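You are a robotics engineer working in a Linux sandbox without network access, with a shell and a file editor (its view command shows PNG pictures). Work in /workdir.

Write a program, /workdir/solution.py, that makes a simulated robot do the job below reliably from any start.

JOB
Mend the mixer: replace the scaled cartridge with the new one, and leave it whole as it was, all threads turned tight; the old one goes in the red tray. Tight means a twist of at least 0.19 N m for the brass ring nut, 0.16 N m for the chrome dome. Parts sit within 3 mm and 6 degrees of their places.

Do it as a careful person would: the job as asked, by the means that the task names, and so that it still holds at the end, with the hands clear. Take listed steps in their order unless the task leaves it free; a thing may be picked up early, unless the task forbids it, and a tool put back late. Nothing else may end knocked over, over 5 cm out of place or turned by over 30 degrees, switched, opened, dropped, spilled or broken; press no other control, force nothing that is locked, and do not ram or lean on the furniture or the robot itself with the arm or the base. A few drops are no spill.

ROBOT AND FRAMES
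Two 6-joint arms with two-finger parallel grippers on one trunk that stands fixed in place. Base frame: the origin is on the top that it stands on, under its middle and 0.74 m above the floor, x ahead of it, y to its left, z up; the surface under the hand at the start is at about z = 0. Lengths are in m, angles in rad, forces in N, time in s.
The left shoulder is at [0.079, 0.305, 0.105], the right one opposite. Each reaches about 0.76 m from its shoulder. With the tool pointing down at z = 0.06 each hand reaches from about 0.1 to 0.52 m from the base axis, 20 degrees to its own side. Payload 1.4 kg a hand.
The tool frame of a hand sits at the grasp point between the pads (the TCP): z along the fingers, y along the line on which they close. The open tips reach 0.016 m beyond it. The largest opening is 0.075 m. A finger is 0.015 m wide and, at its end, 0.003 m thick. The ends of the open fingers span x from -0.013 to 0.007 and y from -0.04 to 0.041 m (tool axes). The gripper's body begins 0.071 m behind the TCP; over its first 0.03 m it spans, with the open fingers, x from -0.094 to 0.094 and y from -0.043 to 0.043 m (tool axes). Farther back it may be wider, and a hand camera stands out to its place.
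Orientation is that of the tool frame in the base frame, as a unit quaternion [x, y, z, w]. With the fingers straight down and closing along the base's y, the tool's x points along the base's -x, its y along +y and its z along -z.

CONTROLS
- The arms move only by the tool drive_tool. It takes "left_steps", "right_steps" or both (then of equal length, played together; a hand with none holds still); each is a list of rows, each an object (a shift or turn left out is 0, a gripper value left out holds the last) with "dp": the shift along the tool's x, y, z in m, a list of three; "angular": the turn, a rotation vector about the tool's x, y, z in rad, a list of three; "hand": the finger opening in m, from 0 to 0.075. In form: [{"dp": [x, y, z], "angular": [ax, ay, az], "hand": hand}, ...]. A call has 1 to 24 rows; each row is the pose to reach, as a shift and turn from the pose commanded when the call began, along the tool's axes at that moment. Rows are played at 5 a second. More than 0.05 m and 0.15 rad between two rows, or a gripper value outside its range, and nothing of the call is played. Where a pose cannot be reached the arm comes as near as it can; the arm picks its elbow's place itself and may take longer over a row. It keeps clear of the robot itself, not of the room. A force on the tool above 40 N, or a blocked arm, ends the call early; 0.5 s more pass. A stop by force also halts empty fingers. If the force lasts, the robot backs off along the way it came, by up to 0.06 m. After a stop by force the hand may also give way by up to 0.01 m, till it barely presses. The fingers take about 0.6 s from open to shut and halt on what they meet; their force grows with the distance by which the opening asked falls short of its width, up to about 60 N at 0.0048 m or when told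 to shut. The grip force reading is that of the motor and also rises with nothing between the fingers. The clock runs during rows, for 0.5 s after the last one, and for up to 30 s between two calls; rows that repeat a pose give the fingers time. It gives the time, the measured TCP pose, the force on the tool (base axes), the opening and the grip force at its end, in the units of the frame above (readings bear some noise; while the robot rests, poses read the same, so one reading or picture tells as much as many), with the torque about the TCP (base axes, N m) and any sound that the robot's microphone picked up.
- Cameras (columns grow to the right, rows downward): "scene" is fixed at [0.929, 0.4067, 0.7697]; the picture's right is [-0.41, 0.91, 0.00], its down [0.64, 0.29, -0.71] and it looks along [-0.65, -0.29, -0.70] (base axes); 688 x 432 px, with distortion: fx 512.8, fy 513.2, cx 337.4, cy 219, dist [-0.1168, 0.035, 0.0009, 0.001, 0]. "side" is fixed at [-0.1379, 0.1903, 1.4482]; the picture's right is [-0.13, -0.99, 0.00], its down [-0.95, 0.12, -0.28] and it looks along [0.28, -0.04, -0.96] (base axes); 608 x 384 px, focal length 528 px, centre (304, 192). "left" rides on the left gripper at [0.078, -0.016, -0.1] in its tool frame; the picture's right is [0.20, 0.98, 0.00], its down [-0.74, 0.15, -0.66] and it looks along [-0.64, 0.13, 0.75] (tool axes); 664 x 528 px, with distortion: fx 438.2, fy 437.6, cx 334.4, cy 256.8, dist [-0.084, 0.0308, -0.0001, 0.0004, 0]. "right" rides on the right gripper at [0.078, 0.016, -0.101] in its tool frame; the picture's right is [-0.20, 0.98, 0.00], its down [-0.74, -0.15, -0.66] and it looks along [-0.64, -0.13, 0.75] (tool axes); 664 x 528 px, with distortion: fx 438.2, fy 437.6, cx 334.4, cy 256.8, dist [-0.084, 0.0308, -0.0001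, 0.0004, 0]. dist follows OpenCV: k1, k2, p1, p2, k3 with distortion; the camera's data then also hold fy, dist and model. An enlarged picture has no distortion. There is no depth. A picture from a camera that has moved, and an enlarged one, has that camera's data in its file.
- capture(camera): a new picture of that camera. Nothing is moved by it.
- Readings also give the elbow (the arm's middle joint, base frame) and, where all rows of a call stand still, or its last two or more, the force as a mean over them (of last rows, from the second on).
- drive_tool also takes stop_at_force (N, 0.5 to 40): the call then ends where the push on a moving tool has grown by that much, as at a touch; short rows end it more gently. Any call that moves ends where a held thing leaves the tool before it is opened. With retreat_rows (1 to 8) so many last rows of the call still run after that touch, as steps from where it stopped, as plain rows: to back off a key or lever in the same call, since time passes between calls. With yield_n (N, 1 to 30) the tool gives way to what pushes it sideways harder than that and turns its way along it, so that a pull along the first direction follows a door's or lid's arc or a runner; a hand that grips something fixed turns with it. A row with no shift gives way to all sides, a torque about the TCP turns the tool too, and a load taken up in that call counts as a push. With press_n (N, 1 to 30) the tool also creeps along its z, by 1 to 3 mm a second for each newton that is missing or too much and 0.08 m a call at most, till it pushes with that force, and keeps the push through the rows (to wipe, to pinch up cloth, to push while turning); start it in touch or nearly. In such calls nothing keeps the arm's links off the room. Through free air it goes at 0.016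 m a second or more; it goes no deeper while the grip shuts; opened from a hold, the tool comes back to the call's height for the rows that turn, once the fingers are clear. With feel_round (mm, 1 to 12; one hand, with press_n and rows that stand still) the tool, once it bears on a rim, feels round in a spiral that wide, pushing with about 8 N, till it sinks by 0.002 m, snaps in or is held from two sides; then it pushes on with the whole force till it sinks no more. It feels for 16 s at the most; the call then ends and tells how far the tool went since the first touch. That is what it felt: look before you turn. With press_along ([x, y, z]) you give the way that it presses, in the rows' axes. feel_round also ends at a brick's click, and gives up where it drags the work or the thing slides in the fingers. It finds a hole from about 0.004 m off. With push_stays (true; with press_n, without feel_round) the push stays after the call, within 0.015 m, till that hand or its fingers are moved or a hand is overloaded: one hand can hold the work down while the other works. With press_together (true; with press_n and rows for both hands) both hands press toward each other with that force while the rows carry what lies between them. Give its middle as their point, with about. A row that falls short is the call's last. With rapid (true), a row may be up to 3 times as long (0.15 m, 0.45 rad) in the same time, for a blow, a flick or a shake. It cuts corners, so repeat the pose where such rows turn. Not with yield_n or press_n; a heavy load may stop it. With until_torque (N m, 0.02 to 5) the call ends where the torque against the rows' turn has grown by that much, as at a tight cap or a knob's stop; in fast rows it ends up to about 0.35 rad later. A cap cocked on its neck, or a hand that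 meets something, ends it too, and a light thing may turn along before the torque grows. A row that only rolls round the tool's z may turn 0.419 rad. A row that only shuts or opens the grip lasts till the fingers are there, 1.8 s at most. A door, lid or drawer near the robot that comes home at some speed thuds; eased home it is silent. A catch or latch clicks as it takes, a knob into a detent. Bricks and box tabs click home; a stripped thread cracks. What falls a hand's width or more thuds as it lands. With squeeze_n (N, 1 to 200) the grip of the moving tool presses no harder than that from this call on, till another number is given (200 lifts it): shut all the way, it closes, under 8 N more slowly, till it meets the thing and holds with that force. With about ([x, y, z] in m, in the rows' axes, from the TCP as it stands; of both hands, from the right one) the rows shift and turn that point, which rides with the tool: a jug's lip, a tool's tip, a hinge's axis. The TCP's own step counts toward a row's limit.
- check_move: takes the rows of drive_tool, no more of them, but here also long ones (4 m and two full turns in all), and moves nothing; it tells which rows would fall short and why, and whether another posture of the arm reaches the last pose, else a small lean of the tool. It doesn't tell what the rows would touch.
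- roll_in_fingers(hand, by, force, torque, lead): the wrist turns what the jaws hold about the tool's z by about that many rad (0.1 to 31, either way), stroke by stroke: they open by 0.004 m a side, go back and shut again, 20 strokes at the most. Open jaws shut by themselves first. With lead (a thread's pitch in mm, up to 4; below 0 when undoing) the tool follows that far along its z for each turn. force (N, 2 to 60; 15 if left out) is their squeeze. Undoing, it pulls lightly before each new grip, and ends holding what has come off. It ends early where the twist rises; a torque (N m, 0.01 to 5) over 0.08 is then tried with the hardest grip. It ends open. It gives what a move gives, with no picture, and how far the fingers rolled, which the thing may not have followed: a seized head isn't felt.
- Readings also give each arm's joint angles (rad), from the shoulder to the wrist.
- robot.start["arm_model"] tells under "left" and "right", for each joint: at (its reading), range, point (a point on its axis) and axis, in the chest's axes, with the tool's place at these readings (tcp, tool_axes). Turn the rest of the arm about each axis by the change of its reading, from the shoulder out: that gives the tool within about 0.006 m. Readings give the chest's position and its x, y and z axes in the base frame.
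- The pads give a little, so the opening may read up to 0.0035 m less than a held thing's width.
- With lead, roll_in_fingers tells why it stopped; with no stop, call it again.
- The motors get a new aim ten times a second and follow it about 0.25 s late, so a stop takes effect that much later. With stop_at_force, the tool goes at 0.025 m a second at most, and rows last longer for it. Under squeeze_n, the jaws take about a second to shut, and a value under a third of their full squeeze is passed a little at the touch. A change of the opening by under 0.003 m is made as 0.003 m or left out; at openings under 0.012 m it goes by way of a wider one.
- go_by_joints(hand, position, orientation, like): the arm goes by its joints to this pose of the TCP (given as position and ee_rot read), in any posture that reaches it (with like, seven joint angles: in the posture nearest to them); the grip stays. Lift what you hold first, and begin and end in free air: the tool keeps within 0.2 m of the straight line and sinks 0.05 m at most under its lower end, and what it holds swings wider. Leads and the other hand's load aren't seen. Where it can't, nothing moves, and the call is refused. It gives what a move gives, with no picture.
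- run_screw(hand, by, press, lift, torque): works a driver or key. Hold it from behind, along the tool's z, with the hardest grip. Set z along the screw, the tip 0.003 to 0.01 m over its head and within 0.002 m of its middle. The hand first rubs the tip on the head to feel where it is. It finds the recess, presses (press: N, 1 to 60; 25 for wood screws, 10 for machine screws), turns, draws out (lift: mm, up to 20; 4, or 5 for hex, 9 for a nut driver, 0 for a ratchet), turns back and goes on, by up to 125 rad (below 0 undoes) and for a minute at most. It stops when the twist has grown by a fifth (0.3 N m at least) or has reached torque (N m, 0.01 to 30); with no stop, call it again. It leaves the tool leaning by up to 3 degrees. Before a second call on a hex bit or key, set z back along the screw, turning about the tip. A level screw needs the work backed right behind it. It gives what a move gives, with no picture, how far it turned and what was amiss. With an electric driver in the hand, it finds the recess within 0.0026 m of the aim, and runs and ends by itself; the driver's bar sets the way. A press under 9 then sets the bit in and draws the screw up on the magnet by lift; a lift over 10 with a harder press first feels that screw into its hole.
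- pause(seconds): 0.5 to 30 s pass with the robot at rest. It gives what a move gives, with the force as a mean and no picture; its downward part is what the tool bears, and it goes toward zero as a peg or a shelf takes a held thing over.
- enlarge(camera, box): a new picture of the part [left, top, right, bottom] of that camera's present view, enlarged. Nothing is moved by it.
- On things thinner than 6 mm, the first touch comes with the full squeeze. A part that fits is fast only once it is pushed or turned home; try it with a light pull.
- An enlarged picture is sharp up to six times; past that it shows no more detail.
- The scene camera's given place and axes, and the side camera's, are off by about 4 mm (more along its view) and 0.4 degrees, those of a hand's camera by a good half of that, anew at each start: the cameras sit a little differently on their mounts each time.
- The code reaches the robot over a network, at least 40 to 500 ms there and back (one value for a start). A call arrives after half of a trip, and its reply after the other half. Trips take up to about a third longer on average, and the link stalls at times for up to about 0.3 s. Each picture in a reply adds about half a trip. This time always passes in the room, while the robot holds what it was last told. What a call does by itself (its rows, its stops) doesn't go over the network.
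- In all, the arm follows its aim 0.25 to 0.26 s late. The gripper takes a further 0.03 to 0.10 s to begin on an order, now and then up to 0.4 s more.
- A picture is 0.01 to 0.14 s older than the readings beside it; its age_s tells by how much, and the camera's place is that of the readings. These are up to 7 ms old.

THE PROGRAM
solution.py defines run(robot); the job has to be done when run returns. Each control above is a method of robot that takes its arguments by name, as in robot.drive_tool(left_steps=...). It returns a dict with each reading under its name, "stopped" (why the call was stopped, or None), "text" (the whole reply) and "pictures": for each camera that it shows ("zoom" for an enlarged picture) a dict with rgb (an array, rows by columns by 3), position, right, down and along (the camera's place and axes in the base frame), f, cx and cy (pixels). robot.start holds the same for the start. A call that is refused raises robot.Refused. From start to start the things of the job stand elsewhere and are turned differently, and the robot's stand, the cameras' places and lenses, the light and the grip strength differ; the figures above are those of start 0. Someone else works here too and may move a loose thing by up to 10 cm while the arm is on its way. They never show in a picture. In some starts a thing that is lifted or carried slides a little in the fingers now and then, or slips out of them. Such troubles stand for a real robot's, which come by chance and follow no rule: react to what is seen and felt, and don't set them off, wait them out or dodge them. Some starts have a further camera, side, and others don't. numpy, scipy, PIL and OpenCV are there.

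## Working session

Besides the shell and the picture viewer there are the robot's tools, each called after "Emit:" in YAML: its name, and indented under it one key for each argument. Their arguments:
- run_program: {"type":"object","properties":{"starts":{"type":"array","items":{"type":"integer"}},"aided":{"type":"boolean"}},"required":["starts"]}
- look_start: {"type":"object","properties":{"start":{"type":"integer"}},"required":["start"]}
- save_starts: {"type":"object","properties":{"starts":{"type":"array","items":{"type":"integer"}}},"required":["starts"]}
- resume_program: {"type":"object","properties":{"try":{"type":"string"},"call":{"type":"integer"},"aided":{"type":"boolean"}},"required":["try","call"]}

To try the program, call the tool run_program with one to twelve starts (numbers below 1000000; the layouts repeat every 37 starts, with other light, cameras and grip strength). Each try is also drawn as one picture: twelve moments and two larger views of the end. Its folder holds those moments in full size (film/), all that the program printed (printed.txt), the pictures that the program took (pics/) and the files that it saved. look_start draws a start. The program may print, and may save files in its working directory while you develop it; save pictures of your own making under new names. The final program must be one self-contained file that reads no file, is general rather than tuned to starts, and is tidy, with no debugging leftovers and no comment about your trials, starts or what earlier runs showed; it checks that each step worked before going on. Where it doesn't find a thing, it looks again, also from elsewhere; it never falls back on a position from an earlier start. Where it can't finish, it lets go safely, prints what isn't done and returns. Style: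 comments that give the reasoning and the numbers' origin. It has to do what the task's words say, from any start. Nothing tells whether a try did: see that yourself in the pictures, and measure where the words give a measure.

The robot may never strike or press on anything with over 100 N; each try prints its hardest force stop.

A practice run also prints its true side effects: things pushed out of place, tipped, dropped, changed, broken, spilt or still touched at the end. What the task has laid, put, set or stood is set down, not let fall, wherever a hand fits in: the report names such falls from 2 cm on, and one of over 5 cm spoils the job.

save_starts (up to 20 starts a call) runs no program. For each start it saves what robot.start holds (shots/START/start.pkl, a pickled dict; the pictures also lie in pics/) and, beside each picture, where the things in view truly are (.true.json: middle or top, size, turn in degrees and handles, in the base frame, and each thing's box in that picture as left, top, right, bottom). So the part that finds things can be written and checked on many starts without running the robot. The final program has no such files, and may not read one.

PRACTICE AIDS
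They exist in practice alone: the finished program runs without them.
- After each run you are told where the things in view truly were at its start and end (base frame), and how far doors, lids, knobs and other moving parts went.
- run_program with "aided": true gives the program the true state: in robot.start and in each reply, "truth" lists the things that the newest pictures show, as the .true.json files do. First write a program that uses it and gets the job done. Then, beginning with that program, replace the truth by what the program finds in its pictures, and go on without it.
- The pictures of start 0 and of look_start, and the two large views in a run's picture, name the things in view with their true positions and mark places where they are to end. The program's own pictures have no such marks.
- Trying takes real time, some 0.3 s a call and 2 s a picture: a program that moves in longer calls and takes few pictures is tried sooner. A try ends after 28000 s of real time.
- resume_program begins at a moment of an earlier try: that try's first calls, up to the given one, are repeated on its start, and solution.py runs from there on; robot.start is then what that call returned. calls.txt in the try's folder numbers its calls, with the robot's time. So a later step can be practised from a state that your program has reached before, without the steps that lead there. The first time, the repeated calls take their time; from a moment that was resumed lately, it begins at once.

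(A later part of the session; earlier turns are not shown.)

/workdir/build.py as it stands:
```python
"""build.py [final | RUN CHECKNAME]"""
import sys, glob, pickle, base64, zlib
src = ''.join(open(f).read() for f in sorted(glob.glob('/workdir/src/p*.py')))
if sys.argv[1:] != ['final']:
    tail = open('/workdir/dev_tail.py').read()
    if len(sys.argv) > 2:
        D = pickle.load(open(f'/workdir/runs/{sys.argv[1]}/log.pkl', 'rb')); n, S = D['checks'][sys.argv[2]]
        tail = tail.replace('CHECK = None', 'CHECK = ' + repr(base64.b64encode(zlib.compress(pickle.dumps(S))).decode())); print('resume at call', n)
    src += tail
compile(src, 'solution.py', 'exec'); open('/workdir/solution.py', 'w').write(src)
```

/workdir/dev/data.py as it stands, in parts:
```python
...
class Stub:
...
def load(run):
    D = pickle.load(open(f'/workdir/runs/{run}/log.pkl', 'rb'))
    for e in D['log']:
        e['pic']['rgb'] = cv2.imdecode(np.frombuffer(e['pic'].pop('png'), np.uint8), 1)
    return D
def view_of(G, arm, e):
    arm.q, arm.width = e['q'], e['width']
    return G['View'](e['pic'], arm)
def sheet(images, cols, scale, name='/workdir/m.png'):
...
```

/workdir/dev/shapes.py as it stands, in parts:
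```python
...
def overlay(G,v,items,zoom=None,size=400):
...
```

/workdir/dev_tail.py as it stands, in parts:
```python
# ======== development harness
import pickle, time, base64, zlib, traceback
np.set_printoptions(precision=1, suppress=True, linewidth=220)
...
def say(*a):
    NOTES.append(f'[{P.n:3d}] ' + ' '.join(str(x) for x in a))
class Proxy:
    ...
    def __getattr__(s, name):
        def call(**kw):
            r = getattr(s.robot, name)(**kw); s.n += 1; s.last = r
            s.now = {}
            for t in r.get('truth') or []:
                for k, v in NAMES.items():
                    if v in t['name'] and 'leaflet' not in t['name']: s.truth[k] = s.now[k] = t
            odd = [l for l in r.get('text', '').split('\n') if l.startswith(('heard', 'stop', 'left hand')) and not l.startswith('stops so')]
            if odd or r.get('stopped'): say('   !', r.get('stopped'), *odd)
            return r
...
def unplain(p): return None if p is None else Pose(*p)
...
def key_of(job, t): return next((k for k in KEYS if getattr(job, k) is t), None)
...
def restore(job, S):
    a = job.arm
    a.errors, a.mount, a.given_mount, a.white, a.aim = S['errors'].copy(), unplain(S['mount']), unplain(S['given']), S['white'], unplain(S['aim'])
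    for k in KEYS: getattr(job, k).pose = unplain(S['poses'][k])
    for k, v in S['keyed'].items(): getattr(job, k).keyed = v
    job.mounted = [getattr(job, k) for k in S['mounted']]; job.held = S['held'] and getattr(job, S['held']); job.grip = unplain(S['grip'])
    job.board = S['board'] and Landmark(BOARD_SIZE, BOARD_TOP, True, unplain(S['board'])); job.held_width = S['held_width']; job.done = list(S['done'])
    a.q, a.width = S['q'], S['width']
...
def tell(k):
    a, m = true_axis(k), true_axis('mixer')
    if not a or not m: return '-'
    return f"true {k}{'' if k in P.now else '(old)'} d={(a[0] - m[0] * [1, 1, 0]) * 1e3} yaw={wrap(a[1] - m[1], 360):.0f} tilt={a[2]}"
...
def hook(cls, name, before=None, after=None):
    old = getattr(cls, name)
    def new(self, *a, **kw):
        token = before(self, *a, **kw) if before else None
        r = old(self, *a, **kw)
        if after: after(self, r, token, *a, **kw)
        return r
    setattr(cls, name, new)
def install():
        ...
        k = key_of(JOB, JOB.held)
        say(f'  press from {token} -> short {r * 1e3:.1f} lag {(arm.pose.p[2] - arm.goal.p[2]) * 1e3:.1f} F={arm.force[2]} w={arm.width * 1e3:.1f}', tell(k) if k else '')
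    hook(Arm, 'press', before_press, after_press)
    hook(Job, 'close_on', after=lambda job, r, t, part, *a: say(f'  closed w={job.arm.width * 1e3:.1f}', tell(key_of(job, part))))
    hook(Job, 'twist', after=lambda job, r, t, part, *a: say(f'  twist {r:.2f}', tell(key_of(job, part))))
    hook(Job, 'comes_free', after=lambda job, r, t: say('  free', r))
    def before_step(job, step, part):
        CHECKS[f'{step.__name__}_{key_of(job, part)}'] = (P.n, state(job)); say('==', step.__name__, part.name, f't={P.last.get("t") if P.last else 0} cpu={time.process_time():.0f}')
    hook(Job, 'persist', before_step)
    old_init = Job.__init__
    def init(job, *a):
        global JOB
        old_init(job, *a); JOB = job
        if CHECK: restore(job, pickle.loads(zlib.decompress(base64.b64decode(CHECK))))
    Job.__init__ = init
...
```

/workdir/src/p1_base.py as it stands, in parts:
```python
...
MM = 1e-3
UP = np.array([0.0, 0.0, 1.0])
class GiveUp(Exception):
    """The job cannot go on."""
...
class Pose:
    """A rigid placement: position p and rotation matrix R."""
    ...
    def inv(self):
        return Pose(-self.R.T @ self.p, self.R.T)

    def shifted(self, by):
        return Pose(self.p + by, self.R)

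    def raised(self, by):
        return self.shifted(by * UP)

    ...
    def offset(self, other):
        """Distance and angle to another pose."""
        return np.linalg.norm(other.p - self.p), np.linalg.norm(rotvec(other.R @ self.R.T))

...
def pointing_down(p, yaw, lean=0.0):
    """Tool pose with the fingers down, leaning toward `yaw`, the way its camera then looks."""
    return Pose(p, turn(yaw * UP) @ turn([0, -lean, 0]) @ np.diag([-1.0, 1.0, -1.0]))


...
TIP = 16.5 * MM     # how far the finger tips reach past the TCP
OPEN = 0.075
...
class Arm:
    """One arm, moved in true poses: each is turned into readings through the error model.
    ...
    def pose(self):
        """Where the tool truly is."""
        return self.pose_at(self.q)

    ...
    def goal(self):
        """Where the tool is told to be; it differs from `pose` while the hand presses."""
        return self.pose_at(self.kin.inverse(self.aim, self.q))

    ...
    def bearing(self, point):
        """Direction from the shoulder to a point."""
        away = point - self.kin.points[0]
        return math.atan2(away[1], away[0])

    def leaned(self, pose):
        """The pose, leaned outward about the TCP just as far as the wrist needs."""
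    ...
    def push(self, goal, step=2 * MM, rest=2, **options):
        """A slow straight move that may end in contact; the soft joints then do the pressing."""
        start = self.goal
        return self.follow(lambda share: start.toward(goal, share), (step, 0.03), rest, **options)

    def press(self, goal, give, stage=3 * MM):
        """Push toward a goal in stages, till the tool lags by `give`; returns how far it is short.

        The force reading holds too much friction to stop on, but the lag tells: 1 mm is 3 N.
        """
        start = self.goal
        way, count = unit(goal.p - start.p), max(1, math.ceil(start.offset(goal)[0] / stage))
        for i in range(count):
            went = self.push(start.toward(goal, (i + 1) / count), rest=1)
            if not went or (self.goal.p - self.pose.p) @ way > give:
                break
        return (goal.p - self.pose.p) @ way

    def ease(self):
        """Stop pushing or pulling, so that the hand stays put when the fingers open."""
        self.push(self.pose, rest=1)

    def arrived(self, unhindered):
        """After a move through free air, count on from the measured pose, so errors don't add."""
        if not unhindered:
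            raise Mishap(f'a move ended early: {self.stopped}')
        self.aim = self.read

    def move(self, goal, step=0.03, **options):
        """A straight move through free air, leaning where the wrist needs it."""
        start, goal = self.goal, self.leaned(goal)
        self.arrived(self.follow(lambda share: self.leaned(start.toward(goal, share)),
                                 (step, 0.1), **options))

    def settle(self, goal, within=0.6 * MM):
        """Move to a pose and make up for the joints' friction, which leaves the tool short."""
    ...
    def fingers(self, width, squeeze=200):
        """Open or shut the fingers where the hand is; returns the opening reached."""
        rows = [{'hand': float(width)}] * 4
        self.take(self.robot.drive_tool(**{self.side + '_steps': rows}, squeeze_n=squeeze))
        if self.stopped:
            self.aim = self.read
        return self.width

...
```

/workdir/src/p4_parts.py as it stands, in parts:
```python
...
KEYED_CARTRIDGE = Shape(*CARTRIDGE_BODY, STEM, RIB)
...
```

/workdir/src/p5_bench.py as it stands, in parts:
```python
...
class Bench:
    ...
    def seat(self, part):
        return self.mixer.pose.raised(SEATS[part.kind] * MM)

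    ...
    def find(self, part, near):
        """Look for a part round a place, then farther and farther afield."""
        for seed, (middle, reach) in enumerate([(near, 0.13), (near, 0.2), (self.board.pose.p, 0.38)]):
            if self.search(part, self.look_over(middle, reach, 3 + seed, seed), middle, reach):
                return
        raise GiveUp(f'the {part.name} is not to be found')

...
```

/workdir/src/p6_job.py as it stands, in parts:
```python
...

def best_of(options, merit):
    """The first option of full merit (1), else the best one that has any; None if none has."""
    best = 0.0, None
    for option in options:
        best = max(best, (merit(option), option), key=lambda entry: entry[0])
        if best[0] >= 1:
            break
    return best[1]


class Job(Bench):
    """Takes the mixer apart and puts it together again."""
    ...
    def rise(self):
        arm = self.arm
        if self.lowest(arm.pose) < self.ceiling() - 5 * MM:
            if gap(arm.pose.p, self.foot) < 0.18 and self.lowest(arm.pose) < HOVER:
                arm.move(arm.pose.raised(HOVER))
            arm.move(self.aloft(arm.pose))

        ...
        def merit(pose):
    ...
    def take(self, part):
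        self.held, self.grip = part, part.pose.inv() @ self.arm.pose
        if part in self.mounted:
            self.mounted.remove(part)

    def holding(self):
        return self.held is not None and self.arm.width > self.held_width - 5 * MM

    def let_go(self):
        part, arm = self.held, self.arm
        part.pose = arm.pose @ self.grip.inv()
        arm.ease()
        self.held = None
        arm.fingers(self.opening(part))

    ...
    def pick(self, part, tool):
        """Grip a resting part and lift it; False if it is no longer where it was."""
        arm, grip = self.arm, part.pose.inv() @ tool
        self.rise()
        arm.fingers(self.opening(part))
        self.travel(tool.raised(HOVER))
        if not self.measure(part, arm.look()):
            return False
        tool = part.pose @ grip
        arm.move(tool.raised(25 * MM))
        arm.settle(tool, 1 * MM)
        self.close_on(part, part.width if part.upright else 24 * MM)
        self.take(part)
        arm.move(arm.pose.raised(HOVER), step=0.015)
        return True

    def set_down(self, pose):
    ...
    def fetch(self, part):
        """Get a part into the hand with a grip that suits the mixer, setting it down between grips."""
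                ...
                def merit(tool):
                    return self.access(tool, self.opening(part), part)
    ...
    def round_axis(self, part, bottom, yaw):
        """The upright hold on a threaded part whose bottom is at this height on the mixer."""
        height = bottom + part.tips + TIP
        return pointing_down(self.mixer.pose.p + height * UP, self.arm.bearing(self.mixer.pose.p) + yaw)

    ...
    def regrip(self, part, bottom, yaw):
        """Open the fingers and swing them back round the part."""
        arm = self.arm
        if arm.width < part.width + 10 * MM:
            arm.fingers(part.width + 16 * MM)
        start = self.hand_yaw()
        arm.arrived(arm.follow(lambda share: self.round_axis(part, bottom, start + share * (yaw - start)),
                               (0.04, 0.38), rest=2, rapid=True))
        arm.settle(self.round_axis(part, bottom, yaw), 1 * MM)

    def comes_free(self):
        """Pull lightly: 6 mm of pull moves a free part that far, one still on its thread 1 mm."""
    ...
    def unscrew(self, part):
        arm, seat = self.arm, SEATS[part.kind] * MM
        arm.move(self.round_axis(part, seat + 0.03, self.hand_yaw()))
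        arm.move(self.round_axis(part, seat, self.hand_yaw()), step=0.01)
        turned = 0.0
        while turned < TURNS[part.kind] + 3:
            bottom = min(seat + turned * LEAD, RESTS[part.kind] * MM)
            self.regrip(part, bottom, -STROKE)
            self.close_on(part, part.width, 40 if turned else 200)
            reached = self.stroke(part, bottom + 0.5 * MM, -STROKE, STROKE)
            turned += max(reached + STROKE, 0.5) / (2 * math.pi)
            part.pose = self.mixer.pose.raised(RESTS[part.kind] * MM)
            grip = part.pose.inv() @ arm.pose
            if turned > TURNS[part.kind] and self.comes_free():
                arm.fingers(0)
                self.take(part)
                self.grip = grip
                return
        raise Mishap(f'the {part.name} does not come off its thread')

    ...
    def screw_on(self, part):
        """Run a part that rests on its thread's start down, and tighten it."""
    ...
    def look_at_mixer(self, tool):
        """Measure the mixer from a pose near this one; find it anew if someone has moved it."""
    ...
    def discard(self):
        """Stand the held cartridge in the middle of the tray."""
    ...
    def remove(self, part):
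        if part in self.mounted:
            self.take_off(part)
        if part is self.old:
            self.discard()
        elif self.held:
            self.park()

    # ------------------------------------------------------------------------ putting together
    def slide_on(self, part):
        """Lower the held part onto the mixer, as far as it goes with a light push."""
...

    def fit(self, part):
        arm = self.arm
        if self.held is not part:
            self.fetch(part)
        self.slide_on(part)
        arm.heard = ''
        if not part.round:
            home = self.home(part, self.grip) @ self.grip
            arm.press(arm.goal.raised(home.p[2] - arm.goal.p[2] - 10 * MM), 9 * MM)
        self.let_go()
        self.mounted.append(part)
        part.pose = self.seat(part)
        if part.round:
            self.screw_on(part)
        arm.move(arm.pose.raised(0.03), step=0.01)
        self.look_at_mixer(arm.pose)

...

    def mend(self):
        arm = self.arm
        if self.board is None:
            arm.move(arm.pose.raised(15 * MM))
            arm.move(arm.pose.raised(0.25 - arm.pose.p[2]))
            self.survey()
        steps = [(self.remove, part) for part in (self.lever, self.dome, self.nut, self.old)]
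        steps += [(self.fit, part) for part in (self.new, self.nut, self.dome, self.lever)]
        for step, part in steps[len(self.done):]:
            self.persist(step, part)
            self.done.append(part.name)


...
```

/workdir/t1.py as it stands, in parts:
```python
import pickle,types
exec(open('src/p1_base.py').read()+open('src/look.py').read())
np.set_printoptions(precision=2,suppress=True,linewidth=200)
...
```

View /workdir/runs/027_start12/film.png

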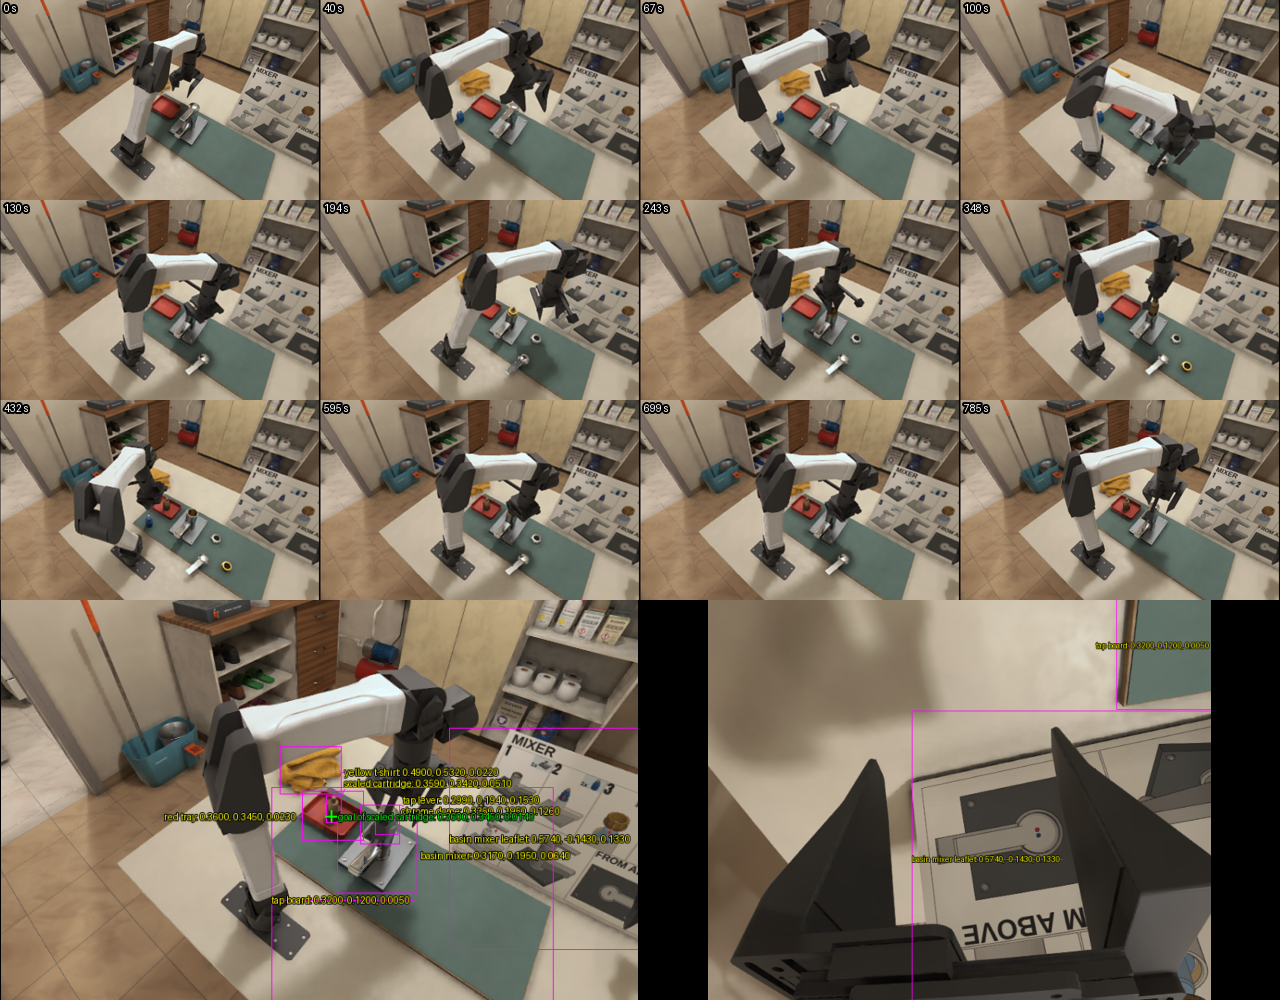

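```bash
cd /workdir && python - <<'E'
s=open('src/p1_base.py').read()
s=s.replace('''            if not went or (self.goal.p - self.pose.p) @ way > give:
''','''            if not went or (self.goal.p - self.pose.p) @ way > give or 'snap' in self.heard:
''').replace('''        start = self.goal
        way, count = unit''','''        start, self.heard = self.goal, ''
        way, count = unit''')
open('src/p1_base.py','w').write(s)
s=open('src/p6_job.py').read()
s=s.replace('''def best_of(options, merit):
    """The first option of full merit (1), else the best one that has any; None if none has."""
    best = 0.0, None
    for option in options:
        best = max(best, (merit(option), option), key=lambda entry: entry[0])
        if best[0] >= 1:
            break
    return best[1]
''','''def best_of(options, merit):
    """The best option, by a merit of up to 1; the longer the search, the less will do."""
    best = 0.0, None
    for tried, option in enumerate(options):
        best = max(best, (merit(option), option), key=lambda entry: entry[0])
        if best[0] >= max(0.95 - tried / 200, 0.01):
            break
    return best[1]
''')
s=s.replace('''        arm.settle(self.round_axis(part, bottom, yaw), 1 * MM)

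    def comes_free''','''        if arm.pose.offset(self.round_axis(part, bottom, yaw))[0] > 1.5 * MM:
            arm.settle(self.round_axis(part, bottom, yaw), 1.5 * MM)

    def comes_free''')
s=s.replace('''        self.take(part)
        entry = self.entry(part, self.grip)
        arm.arrived(arm.push(Pose([*arm.goal.p[:2], entry.p[2]], arm.goal.R), 4 * MM))
''','''        grip = part.pose.inv() @ arm.pose
        arm.arrived(arm.push(arm.goal.raised(self.entry(part, grip).p[2] - arm.goal.p[2]), 4 * MM))
        self.take(part)
        self.grip = grip
''')
a=s.index("    def fit(self, part):"); b=s.index("    def mend(self):")
s=s[:a]+'''    def thumb_down(self):
        """Press on the lever's cap with the shut finger tips, till it snaps home."""
        arm = self.arm
        arm.move(arm.pose.raised(35 * MM), step=0.015)
        arm.fingers(0)
        cap = self.seat(self.lever)(27.5 * MM * UP)
        tool = arm.leaned(pointing_down(cap + 0.025 * UP, self.arm.bearing(cap), 0.3))
        tool = tool.shifted(cap - tool([3 * MM, 0, TIP]))
        arm.settle(tool.raised(5 * MM))
        arm.press(arm.goal.raised(-22 * MM), 14 * MM, 2 * MM)
        arm.ease()

    def fit(self, part):
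        arm = self.arm
        if self.held is not part:
            self.fetch(part)
        self.slide_on(part)
        if not part.round and 'snap' not in arm.heard:
            home = self.home(part, self.grip) @ self.grip
            arm.press(arm.goal.raised(home.p[2] - arm.goal.p[2] - 13 * MM), 10 * MM, 2 * MM if part is self.lever else 3 * MM)
        self.let_go()
        self.mounted.append(part)
        part.pose = self.seat(part)
        if part.round:
            self.screw_on(part)
        if part is self.lever and 'snap' not in arm.heard:
            self.thumb_down()
        arm.move(arm.pose.raised(0.03), step=0.01)
        if part is self.lever:
            self.look_at_mixer(arm.pose)

    def recover(self, part):
        """Get the hand clear after a mishap, and find the part again if it has lost it."""
        arm = self.arm
        where, lost = arm.pose.p, self.held is not None and not self.holding()
        if lost:
            self.held, part.pose = None, None
        if self.held is None:
            arm.ease()
            arm.fingers(OPEN if lost else min(OPEN, arm.width + 25 * MM))
        self.rise()
        if lost:
            self.find(part, where)

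    def persist(self, step, part):
        for _ in range(4):
            try:
                return step(part)
            except Mishap as mishap:
                print(f'Trying again: {mishap}.')
                self.recover(part)
        raise GiveUp(f'the {part.name} gave trouble time and again')

'''+s[b:]
s=s.replace('''        if part is self.old:
            self.discard()
''','''        if part is self.old:
            if not self.held:
                self.fetch(part)
            self.discard()
''')
open('src/p6_job.py','w').write(s)
s=open('dev_tail.py').read()
s=s.replace("if odd or r.get('stopped'): say('   !', r.get('stopped'), *odd)","if odd or r.get('stopped'): say('   !', *[o[:110] for o in odd or [r.get('stopped')]])")
s=s.replace("    hook(Job, 'persist', before_step)","""    hook(Job, 'persist', before_step)
    hook(Job, 'recover', lambda job, part: say('  RECOVER', sys.exc_info()[1], f'w={job.arm.width * 1e3:.1f} z={job.arm.pose.p[2] * 1e3:.0f}', tell(key_of(job, part))))""").replace("import pickle, time,","import sys, pickle, time,")
open('dev_tail.py','w').write(s)
E
python build.py
```

```text
(no output)
```

Emit:
run_program:
  starts: [3,7,18,32]
  aided: true

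```text
start 3: the program ran to its end; ended at 344 s after 169 calls; force stops 0; side effects: none; picture: runs/028_start3/film.png
truly, at the start (base frame, m): new cartridge middle [0.137, 0.23, 0.017], turned 85.0 degrees; chrome dome middle [0.335, 0.195, 0.126], turned -180.0 degrees; tap lever middle [0.299, 0.195, 0.152], turned -180.0 degrees; scrap top [0.36, 0.345, 0.014], turned -90.0 degrees; red tray middle [0.36, 0.345, 0.023], turned -90.0 degrees; basin mixer middle [0.317, 0.195, 0.064], turned -180.0 degrees; tap board middle [0.32, 0.12, 0.005], turned -90.0 degrees; basin mixer leaflet middle [0.593, -0.146, 0.133], turned -95.0 degrees; yellow t-shirt middle [0.49, 0.532, 0.022], its own corners (two of the hem, then the upper outer ends) [[0.513, 0.481, 0.003], [0.484, 0.536, 0.002], [0.552, 0.564, 0.001], [0.375, 0.488, 0.002]], the middle of its top edge [0.455, 0.577, 0.002], 22% lying open
truly, at the end (base frame, m): new cartridge middle [0.137, 0.23, 0.017], turned 85.0 degrees; brass ring nut middle [0.232, -0.024, 0.019], turned 146.0 degrees; chrome dome middle [0.323, 0.064, 0.018], turned -40.0 degrees; tap lever middle [0.195, 0.073, 0.026], turned 165.0 degrees; scaled cartridge middle [0.36, 0.343, 0.051], turned -165.0 degrees; scrap top [0.36, 0.345, 0.014], turned -90.0 degrees; red tray middle [0.36, 0.345, 0.023], turned -90.0 degrees; basin mixer middle [0.317, 0.195, 0.064], turned -180.0 degrees; basin mixer leaflet middle [0.593, -0.146, 0.133], turned -95.0 degrees; yellow t-shirt middle [0.49, 0.532, 0.022], its own corners (two of the hem, then the upper outer ends) [[0.513, 0.481, 0.003], [0.484, 0.536, 0.002], [0.552, 0.564, 0.001], [0.375, 0.488, 0.002]], the middle of its top edge [0.455, 0.577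, 0.002], 22% lying open; tap board middle [0.32, 0.12, 0.005], turned -90.0 degrees
EXC GiveUp('the new cartridge lies where the hand cannot get at it') [169] == fit new cartridge t=343.7 cpu=59
calls 169 views 24 real 596 cpu 59

start 7: the program ran to its end; ended at 404 s after 209 calls; force stops 0; side effects: none; picture: runs/028_start7/film.png
truly, at the start (base frame, m): new cartridge middle [0.131, 0.443, 0.018], turned -85.0 degrees; chrome dome middle [0.382, 0.247, 0.126], turned 161.0 degrees; tap lever middle [0.348, 0.259, 0.152], turned 161.0 degrees; scrap top [0.36, 0.445, 0.014], turned -90.0 degrees; red tray middle [0.36, 0.445, 0.023], turned -90.0 degrees; basin mixer middle [0.365, 0.253, 0.064], turned 161.0 degrees; tap board middle [0.32, 0.22, 0.005], turned -90.0 degrees; basin mixer leaflet middle [0.613, -0.133, 0.133], turned -91.0 degrees; yellow t-shirt middle [0.49, 0.632, 0.022], its own corners (two of the hem, then the upper outer ends) [[0.513, 0.581, 0.003], [0.484, 0.636, 0.002], [0.552, 0.664, 0.001], [0.375, 0.588, 0.002]], the middle of its top edge [0.455, 0.677, 0.002], 22% lying open; iron middle [0.741, -0.52, 0.196], turned -90.0 degrees
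truly, at the end (base frame, m): new cartridge middle [0.131, 0.443, 0.018], turned -85.0 degrees; brass ring nut middle [0.353, 0.138, 0.019], turned 9.0 degrees; chrome dome middle [0.265, 0.45, 0.018], turned -66.0 degrees; tap lever middle [0.229, 0.144, 0.026], turned -150.0 degrees; scaled cartridge middle [0.359, 0.442, 0.051], turned -150.0 degrees; scrap top [0.36, 0.445, 0.014], turned -90.0 degrees; basin mixer leaflet middle [0.613, -0.133, 0.133], turned -91.0 degrees; red tray middle [0.36, 0.445, 0.023], turned -90.0 degrees; tap board middle [0.32, 0.22, 0.005], turned -90.0 degrees; basin mixer middle [0.365, 0.253, 0.064], turned 161.0 degrees; iron middle [0.741, -0.52, 0.196], turned -90.0 degrees; yellow t-shirt middle [0.49, 0.632, 0.022], its own corners (two of the hem, then the upper outer ends) [[0.513, 0.581, 0.003], [0.484, 0.636, 0.002], [0.552, 0.664, 0.001], [0.375, 0.588, 0.002]], the middle of its top edge [0.455, 0.677, 0.002], 22% lying open
Trying again: a move ended early: out of reach.
Trying again: a move ended early: out of reach.
Trying again: a move ended early: out of reach.
Trying again: a move ended early: out of reach.
EXC GiveUp('the new cartridge gave trouble time and again') [205]   RECOVER a move ended early: out of reach w=50.0 z=38 true new d=[-251.   195.9   -7. ] yaw=114 tilt=90
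calls 209 views 28 real 633 cpu 45

start 18: the program ran to its end; ended at 328 s after 168 calls; force stops 0; side effects: none; picture: runs/028_start18/film.png
truly, at the start (base frame, m): new cartridge middle [0.133, 0.26, 0.017], turned -95.0 degrees; chrome dome middle [0.335, 0.195, 0.126], turned -180.0 degrees; tap lever middle [0.299, 0.195, 0.152], turned -180.0 degrees; scrap top [0.36, 0.345, 0.014], turned -90.0 degrees; red tray middle [0.36, 0.345, 0.023], turned -90.0 degrees; basin mixer middle [0.317, 0.195, 0.064], turned -180.0 degrees; tap board middle [0.32, 0.12, 0.005], turned -90.0 degrees; basin mixer leaflet middle [0.608, -0.173, 0.133], turned -90.0 degrees; yellow t-shirt middle [0.49, 0.532, 0.022], its own corners (two of the hem, then the upper outer ends) [[0.513, 0.481, 0.003], [0.484, 0.536, 0.002], [0.552, 0.564, 0.001], [0.375, 0.488, 0.002]], the middle of its top edge [0.455, 0.577, 0.002], 22% lying open
truly, at the end (base frame, m): new cartridge middle [0.133, 0.26, 0.017], turned -95.0 degrees; brass ring nut middle [0.319, 0.064, 0.019], turned 146.0 degrees; chrome dome middle [0.228, 0.064, 0.018], turned 156.0 degrees; tap lever middle [0.204, 0.346, 0.026], turned 136.0 degrees; scaled cartridge middle [0.36, 0.342, 0.051], turned -165.0 degrees; scrap top [0.36, 0.345, 0.014], turned -90.0 degrees; red tray middle [0.36, 0.345, 0.023], turned -90.0 degrees; basin mixer middle [0.317, 0.195, 0.064], turned -180.0 degrees; basin mixer leaflet middle [0.608, -0.173, 0.133], turned -90.0 degrees; yellow t-shirt middle [0.49, 0.532, 0.022], its own corners (two of the hem, then the upper outer ends) [[0.513, 0.481, 0.003], [0.484, 0.536, 0.002], [0.552, 0.564, 0.001], [0.375, 0.488, 0.002]], the middle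 of its top edge [0.455, 0.577, 0.002], 22% lying open; tap board middle [0.32, 0.12, 0.005], turned -90.0 degrees
EXC GiveUp('the new cartridge lies where the hand cannot get at it') [168] == fit new cartridge t=328.1 cpu=21
calls 168 views 24 real 526 cpu 21

start 32: the program ran to its end; ended at 819 s after 461 calls; force stops 0; side effects: none; picture: runs/028_start32/film.png
truly, at the start (base frame, m): new cartridge middle [0.237, 0.298, 0.047], turned -31.0 degrees; chrome dome middle [0.335, 0.195, 0.126], turned -180.0 degrees; tap lever middle [0.299, 0.195, 0.152], turned -180.0 degrees; scrap top [0.27, 0.422, 0.014], turned 82.0 degrees; basin mixer middle [0.317, 0.195, 0.064], turned -180.0 degrees; basin mixer leaflet middle [0.573, -0.201, 0.133], turned -88.0 degrees; red tray middle [0.27, 0.423, 0.022], turned 82.0 degrees; tap board middle [0.32, 0.12, 0.005], turned -90.0 degrees; yellow t-shirt middle [0.49, 0.532, 0.022], its own corners (two of the hem, then the upper outer ends) [[0.513, 0.481, 0.003], [0.484, 0.536, 0.002], [0.552, 0.564, 0.001], [0.375, 0.488, 0.002]], the middle of its top edge [0.455, 0.577, 0.002], 22% lying open
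truly, at the end (base frame, m): new cartridge middle [0.336, 0.194, 0.112], turned 180.0 degrees; chrome dome middle [0.335, 0.195, 0.126], turned 122.0 degrees; tap lever middle [0.299, 0.194, 0.152], turned -178.0 degrees; scaled cartridge middle [0.273, 0.435, 0.049], turned -151.0 degrees; scrap top [0.271, 0.424, 0.013], turned 82.0 degrees; basin mixer middle [0.317, 0.195, 0.064], turned 180.0 degrees; basin mixer leaflet middle [0.573, -0.201, 0.133], turned -88.0 degrees; tap board middle [0.32, 0.12, 0.005], turned -90.0 degrees; red tray middle [0.271, 0.425, 0.022], turned 82.0 degrees; yellow t-shirt middle [0.49, 0.532, 0.022], its own corners (two of the hem, then the upper outer ends) [[0.513, 0.481, 0.003], [0.484, 0.536, 0.002], [0.552, 0.564, 0.001], [0.375, 0.488, 0.002]], the middle of its top edge [0.455, 0.577, 0.002], 22% lying open
calls 461 views 40 real 1299 cpu 37
```

```bash
cd /workdir && grep -v "closed w\|is_clear" runs/028_start32/notes.txt | cut -c1-215; echo; sed -n '/== fit new/,$p' runs/028_start7/notes.txt | cut -c1-260 | head -20; head -1 runs/028_start{3,7,18}/notes.txt
```

```text
[ 36]   e0 search new v15 True [0.58, 0.33] mine d=[-98.4 103.   11. ] yaw=176 tilt=0 | true new d=[-98. 103.  10.] yaw=149 tilt=0
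[ 36] == remove lever t=None cpu=10
[ 40]   e1 measure_mixer  v16 True [0.61] moved [ 0.1 -1.4 -0.7] z=-0.7
[ 45]    ! heard: pop
[ 49]   e2 measure_held lever v17 True [0.6, 0.6] mine d=[-100.3 -131.5   58.7] yaw=-16 tilt=1 | true lever d=[-103.4 -130.9   59. ] yaw=-16 tilt=0
[ 53]   press from mine d=[-103.4 -131.2   16.6] yaw=-16 tilt=0 | true lever d=[-105.4 -129.9   18. ] yaw=-16 tilt=1 -> short 1.2 lag 1.2 F=0.0 w=43.9 true lever d=[-106.4 -128.9   10. ] yaw=-16 tilt=1
[ 56] == remove chrome dome t=98.2 cpu=11
[ 61]   e4 measure_mixer  v18 True [0.58] moved [-0.1  0.4  0.8] z=0.1
[ 82]   free True
[ 88]   e5 measure_held dome v19 True [0.64, 0.77] mine d=[ -17.8 -132.2   66.4] yaw=-76 tilt=1 | true dome d=[ -15. -131.   64.] yaw=111 tilt=0
[ 93]   press from mine d=[ -14.8 -132.2   17.8] yaw=-76 tilt=0 | true dome d=[ -13. -131.   15.] yaw=111 tilt=1 -> short 3.3 lag 3.3 F=8.7 w=45.5 true dome d=[ -13. -131.   10.] yaw=111 tilt=0
[ 96] == remove ring nut t=181.2 cpu=20
[101]   e7 measure_mixer  v20 True [0.57] moved [0.6 1.6 0.3] z=0.4
[134]   free True
[140]   e8 measure_held nut v21 True [0.5, 0.51] mine d=[ 74.2 127.9  61.8] yaw=15 tilt=2 | true nut d=[ 74. 127.  63.] yaw=27 tilt=1
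[145]   press from mine d=[ 70.9 126.5  18.2] yaw=15 tilt=0 | true nut d=[ 72. 126.  19.] yaw=27 tilt=2 -> short 0.2 lag 0.2 F=7.0 w=35.3 true nut d=[ 71. 126.  10.] yaw=27 tilt=2
[148] == remove scaled cartridge t=295.4 cpu=26
[153]   e10 measure_mixer  v22 True [0.65] moved [-1.  -0.8  0.1] z=0.5
[164]   e11 measure_held old v23 True [0.52, 0.53] mine d=[-66.4 229.5  64.7] yaw=29 tilt=1 | true old d=[-65. 227.  62.] yaw=29 tilt=1
[169]   press from mine d=[-64.7 227.4  22.5] yaw=29 tilt=0 | true old d=[-63. 227.  20.] yaw=29 tilt=1 -> short 3.0 lag 2.9 F=11.8 w=8.3 true old d=[-63. 226.  13.] yaw=29 tilt=1
[172] == fit new cartridge t=333.1 cpu=27
[178]   e13 measure new v24 True [0.45] mine d=[-99.4 102.9  13.7] yaw=177 tilt=0 | true new d=[-98. 103.  10.] yaw=149 tilt=0
[178]   e14 measure_key new v24 0.24 [] mine d=[-99.4 102.9  13.7] yaw=149 tilt=0 | true new d=[-98. 103.  10.] yaw=149 tilt=0
[182]   e15 measure new v25 True [0.57] mine d=[-99.2 101.4  14.6] yaw=149 tilt=0 | true new d=[-98. 103.  10.] yaw=149 tilt=0
[182]   e16 measure_key new v25 0.03 [] mine d=[-99.2 101.4  14.6] yaw=146 tilt=0 | true new d=[-98. 103.  10.] yaw=149 tilt=0
[186]   e17 measure new v26 True [0.45] mine d=[-98.2 101.6  15. ] yaw=146 tilt=0 | true new d=[-98. 103.  10.] yaw=149 tilt=0
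[186]   e18 measure_key new v26 0.02 [] mine d=[-98.2 101.6  15. ] yaw=-124 tilt=0 | true new d=[-98. 103.  10.] yaw=149 tilt=0
[191]   e19 measure new v27 True [0.5] mine d=[-99.  104.6  15. ] yaw=-124 tilt=0 | true new d=[-98. 103.  10.] yaw=149 tilt=0
[191]   e20 measure_key new v27 0.07 [] mine d=[-99.  104.6  15. ] yaw=152 tilt=0 | true new d=[-98. 103.  10.] yaw=149 tilt=0
[195]   e21 measure new v28 True [0.49] mine d=[-100.   102.7   15.2] yaw=152 tilt=0 | true new d=[-98. 103.  10.] yaw=149 tilt=0
[195]   e22 measure_key new v28 0.05 [] mine d=[-100.   102.7   15.2] yaw=146 tilt=0 | true new d=[-98. 103.  10.] yaw=149 tilt=0
[200]   e23 measure new v29 True [0.62] mine d=[-100.3  103.6   14.7] yaw=146 tilt=0 | true new d=[-98. 103.  10.] yaw=149 tilt=0
[210]   e24 measure_held new v30 True [0.61, 0.64] mine d=[-104.1 -220.    59.6] yaw=29 tilt=1 | true new d=[-104. -220.   58.] yaw=29 tilt=1
[215]   press from mine d=[-103.  -218.2   17. ] yaw=29 tilt=0 | true new d=[-104. -217.   15.] yaw=29 tilt=1 -> short 2.7 lag 2.7 F=7.3 w=8.3 true new d=[-103. -218.   10.] yaw=30 tilt=1
[224]   e26 measure new v31 True [0.6] mine d=[-101.8 -219.    10.8] yaw=29 tilt=0 | true new d=[-102. -218.   10.] yaw=30 tilt=0
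[235]   e27 measure_held new v32 True [0.64, 0.6] mine d=[ -2.  -35.5 133.7] yaw=0 tilt=0 | true new d=[ -3. -36. 133.] yaw=0 tilt=0
[235]   e28 measure_mixer  v32 True [0.67] moved [ 0.6  0.1 -1.5] z=-1.0
[249]   press from mine d=[  0.8  -0.1 121. ] yaw=-0 tilt=0 | true new d=[  0.  -1. 120.] yaw=0 tilt=0 -> short 3.6 lag 3.6 F=10.9 w=8.3 true new d=[ 0. -1. 97.] yaw=0 tilt=1
[260]   press from mine d=[ 0.8 -0.5 97.6] yaw=-0 tilt=1 | true new d=[ 0. -1. 97.] yaw=0 tilt=1 -> short 8.2 lag 8.2 F=23.6 w=8.6 true new d=[ 1. -1. 76.] yaw=0 tilt=0
[263] == fit ring nut t=474.9 cpu=32
[267]   e29 measure nut v33 True [0.56] mine d=[ 72.1 126.4  10. ] yaw=14 tilt=0 | true nut d=[ 71. 126.  10.] yaw=27 tilt=0
[276]   e30 measure_held nut v34 True [0.42, 0.47] mine d=[  1.3 -34.8 162.8] yaw=-5 tilt=1 | true nut d=[  0. -35. 162.] yaw=8 tilt=0
[276]   e31 measure_mixer  v34 True [0.58] moved [-0.5  0.2  2. ] z=1.0
[291]   press from mine d=[ -0.5   0.3 138.7] yaw=-5 tilt=0 | true nut d=[ -2.   0. 138.] yaw=8 tilt=1 -> short 0.8 lag 0.8 F=1.4 w=35.0 true nut d=[  0.   0. 117.] yaw=8 tilt=0
[327]    ! stopped in row 3 (left hand): the torque grew by the amount asked; the commanded pose is now the measured one
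[342]   twist 0.56 true nut d=[  0.   0. 112.] yaw=-7 tilt=0
[344] == fit chrome dome t=633.6 cpu=34
[349]   e32 measure dome v35 True [0.56] mine d=[ -14.1 -132.7   10.6] yaw=-76 tilt=0 | true dome d=[ -13. -130.   10.] yaw=112 tilt=0
[357]   e33 measure_held dome v36 True [0.62, 0.26] mine d=[ 10.4 -12.2 167.2] yaw=-65 tilt=2 | true dome d=[ 11. -13. 164.] yaw=122 tilt=0
[357]   e34 measure_mixer  v36 True [0.57] moved [-1.2  0.6  1.4] z=2.3
[369]   press from mine d=[  0.3  -0.1 136.5] yaw=-65 tilt=0 | true dome d=[  0.   1. 133.] yaw=122 tilt=1 -> short 2.3 lag 2.3 F=9.4 w=45.5 true dome d=[  0.   0. 120.] yaw=122 tilt=0
[385]    ! stopped in row 23 (left hand): the torque grew by the amount asked; the commanded pose is now the measured one
[395]   twist 0.60 true dome d=[  0.   0. 118.] yaw=-58 tilt=0
[397] == fit lever t=733.7 cpu=35
[402]   e35 measure lever v37 True [0.82] mine d=[-106.  -131.4    9.9] yaw=-16 tilt=0 | true lever d=[-107.4 -127.9   10. ] yaw=-16 tilt=0
[411]   e36 measure_held lever v38 True [0.67, 0.66] mine d=[  3.1  35.3 165.8] yaw=-0 tilt=2 | true lever d=[ -1.   35.6 166. ] yaw=1 tilt=0
[411]   e37 measure_mixer  v38 True [0.54] moved [ 1.7  0.3 -1.4] z=0.9
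[421]   press from mine d=[  0.2   0.  154.1] yaw=0 tilt=0 | true lever d=[ -1.    2.3 154. ] yaw=2 tilt=2 -> short 12.2 lag 6.6 F=14.0 w=43.9 true lever d=[ -2.    2.3 148. ] yaw=2 tilt=1
[430]   press from mine d=[  0.1  -0.7 154.6] yaw=3 tilt=0 | true lever d=[ -2.1   1.1 154. ] yaw=5 tilt=2 -> short 10.6 lag 7.8 F=19.6 w=43.9 true lever d=[ -2.1   1.1 148. ] yaw=5 tilt=1
[438]   press from mine d=[ -0.2   0.4 154.4] yaw=-3 tilt=0 | true lever d=[ -2.    1.4 154. ] yaw=-1 tilt=2 -> short 11.8 lag 6.2 F=15.9 w=43.9 true lever d=[ -2.    1.4 148. ] yaw=-1 tilt=1
[449]   press from mine d=[  1.7  -0.3 154.9] yaw=-0 tilt=0 | true lever d=[ -0.    2.3 155. ] yaw=2 tilt=2 -> short 1.5 lag 1.5 F=3.6 w=43.9 true lever d=[  1.    0.3 137. ] yaw=2 tilt=1
[454]    ! heard: snap
[454]   press from mine d=[  2.5  -1.  136.9] yaw=-0 tilt=0 | true lever d=[  1.    0.3 137. ] yaw=2 tilt=1 -> short 8.7 lag 6.8 F=19.4 w=43.9 true lever d=[ -0.    0.3 135. ] yaw=2 tilt=0
[461]   e38 measure_mixer  v39 True [0.61] moved [-0.7 -2.4 -1.2] z=-0.2

[168] == fit new cartridge t=348.7 cpu=44
[173]   e13 measure new v24 True [0.48] mine d=[-212.4  203.9   17.9] yaw=25 tilt=90 | true new d=[-251.   195.9   -7. ] yaw=114 tilt=90
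[175]    ! left hand out of reach, approached as far as the arm can: row 2 (row 2: the arm would meet the robot's body; s
[175]   RECOVER a move ended early: out of reach w=50.5 z=38 true new d=[-251.   195.9   -7. ] yaw=114 tilt=90
[183]   e14 measure new v25 True [0.45] mine d=[-213.3  203.9   18.1] yaw=21 tilt=90 | true new d=[-251.   195.9   -7. ] yaw=114 tilt=90
[185]    ! left hand out of reach, approached as far as the arm can: row 2 (row 2: the arm would meet the robot's body; s
[185]   RECOVER a move ended early: out of reach w=50.0 z=38 true new d=[-251.   195.9   -7. ] yaw=114 tilt=90
[193]   e15 measure new v26 True [0.46] mine d=[-213.5  204.    18.4] yaw=17 tilt=90 | true new d=[-251.   195.9   -7. ] yaw=114 tilt=90
[195]    ! left hand out of reach, approached as far as the arm can: row 2 (row 2: the arm would meet the robot's body; s
[195]   RECOVER a move ended early: out of reach w=50.0 z=38 true new d=[-251.   195.9   -7. ] yaw=114 tilt=90
[203]   e16 measure new v27 True [0.44] mine d=[-213.3  203.9   18.1] yaw=18 tilt=90 | true new d=[-251.   195.9   -7. ] yaw=114 tilt=90
[205]    ! left hand out of reach, approached as far as the arm can: row 2 (row 2: the arm would meet the robot's body; s
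[205]   RECOVER a move ended early: out of reach w=50.0 z=38 true new d=[-251.   195.9   -7. ] yaw=114 tilt=90
[209] EXC Traceback (most recent call last):
  File "solution.py", line 1925, in run
    real_run(P)
    ~~~~~~~~^^^
  File "solution.py", line 1808, in run
    Job(Arm(robot, 'left')).mend()
    ~~~~~~~~~~~~~~~~~~~~~~~~~~~~^^
==> runs/028_start3/notes.txt <==
[ 35]   e0 search new v15 True [0.59, 0.4, 0.22, 0.22] mine d=[-162.7   33.5   18.2] yaw=-9 tilt=90 | true new d=[-198.   35.   -8.] yaw=-95 tilt=90

==> runs/028_start7/notes.txt <==
[ 34]   e0 search new v15 True [0.46, 0.32, 0.3, 0.23] mine d=[-215.3  198.8   17.5] yaw=-157 tilt=90 | true new d=[-251.   195.9   -7. ] yaw=114 tilt=90

==> runs/028_start18/notes.txt <==
[ 34]   e0 search new v15 True [0.54, 0.31, 0.36, 0.31] mine d=[-167.4   62.9   18.4] yaw=-133 tilt=90 | true new d=[-202.   65.   -3.] yaw=85 tilt=90
```

```bash
cd /workdir && cat > dev/ev.py <<'E'
"""replay logged events offline"""
from data import *
import shapes
G={'__name__':'sol'}
src=''.join(open(f).read() for f in sorted(glob.glob('/workdir/src/p*.py')))+open('/workdir/dev_tail.py').read()
open('/tmp/sol_dev.py','w').write(src); exec(compile(src,'/tmp/sol_dev.py','exec'),G)
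globals().update({k:v for k,v in G.items() if k not in('__name__','load','run')})
np.set_printoptions(precision=2, suppress=True, linewidth=200)
_C={}
def log(run):
    if run not in _C:
        if len(_C)>3: _C.clear()
        _C[run]=load(run)
    return _C[run]
def job_at(run,S):
    D=log(run); job=Job(Arm(Stub(D['start']),'left')); restore(job,S); return job
def event(run,i,when='before'):
    D=log(run); e=D['events'][i]; job=job_at(run,e[when]); V=[]
    for k,t in zip(e['views'],e['tools']):
        v=view_of(G,job.arm,D['log'][k]); v.tool=unplain(t); V.append(v)
    job.arm.q,job.arm.width=e[when]['q'],e[when]['width']
    return job,V,e
def events(run,name,part=None):
    return [i for i,e in enumerate(log(run)['events']) if e['name']==name and (part is None or e['part']==part)]
def over(v,items,size=450): return shapes.overlay(G,v,items,size=size)
E
cd dev && cat > d2.py <<'E'
from ev import *
ims=[]
for run,i in [('028_start32',36),('028_start32',5),('028_start32',30),('028_start32',27),('027_start12',33),('027_start12',29)]:
    job,V,e=event(run,i,'after'); v=V[0]
    ims.append(over(v,[(job.held.shape,v.tool@job.grip.inv(),[])],520))
sheet(ims,3,1)
E
python d2.py
```

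```text
(no output)
```

View /workdir/m.png

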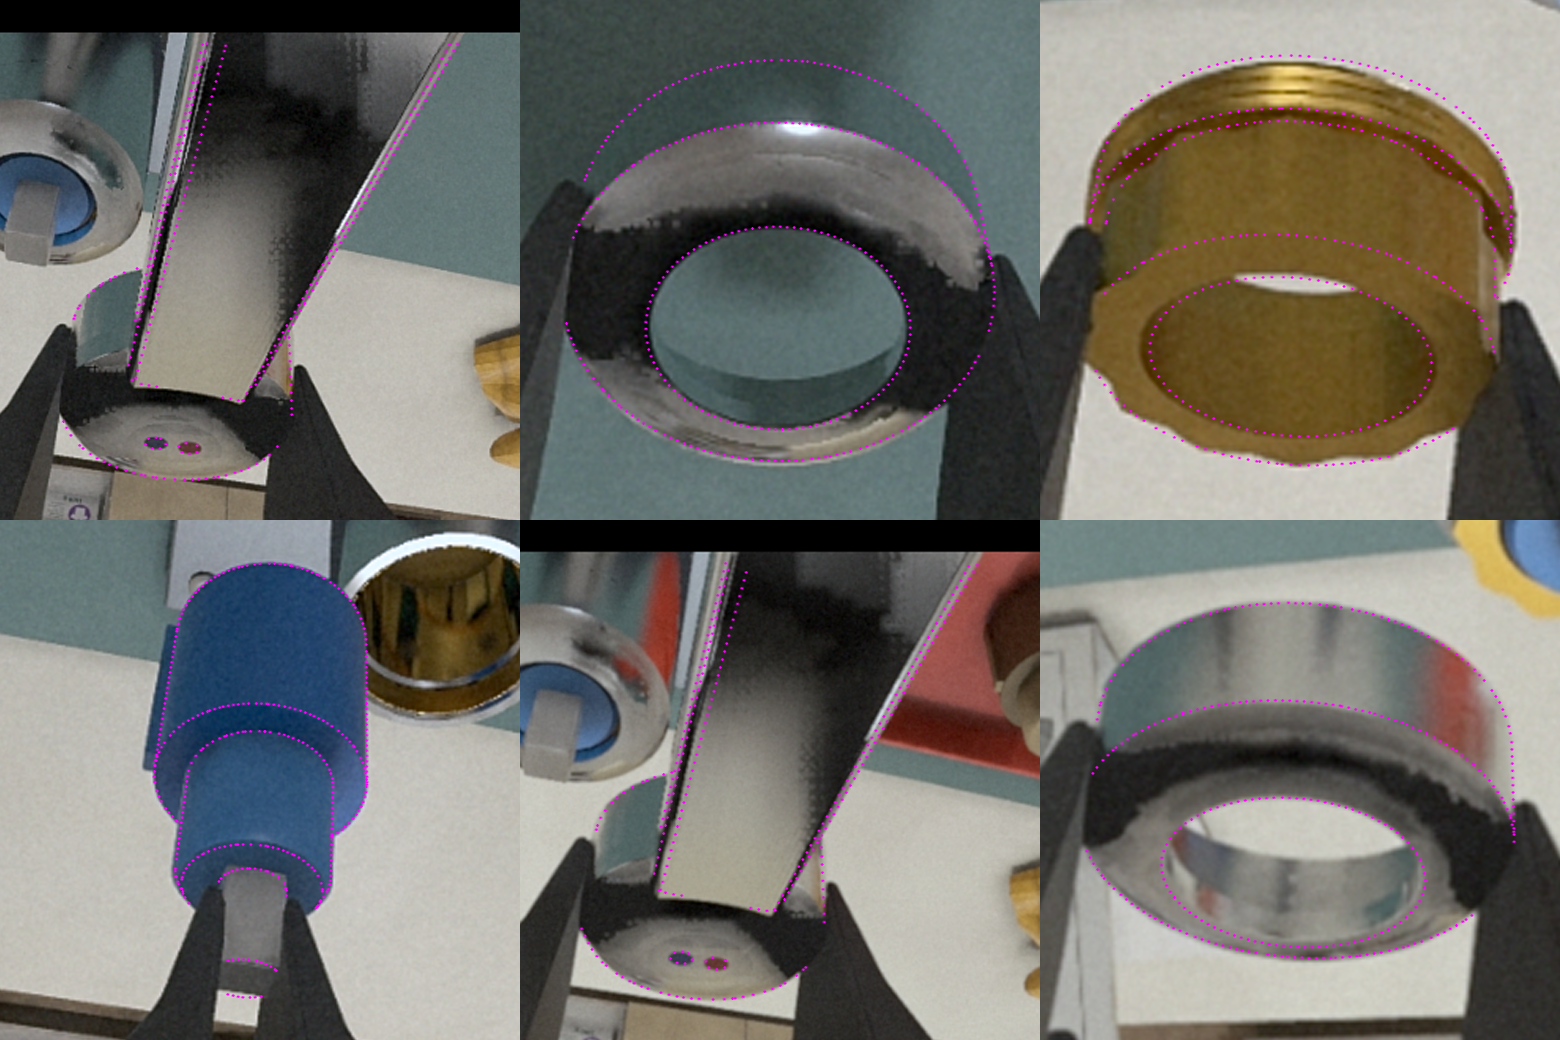

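```bash
cd /workdir/dev && cat > d3.py <<'E'
from ev import *
ims=[]
for run,i in [('028_start32',22),('027_start12',16)]:
    job,V,e=event(run,i,'after')
    for v in V: ims.append(over(v,[(KEYED_CARTRIDGE,job.new.pose,[])],400))
sheet(ims,4,1)
E
python d3.py
```

```text
(no output)
```

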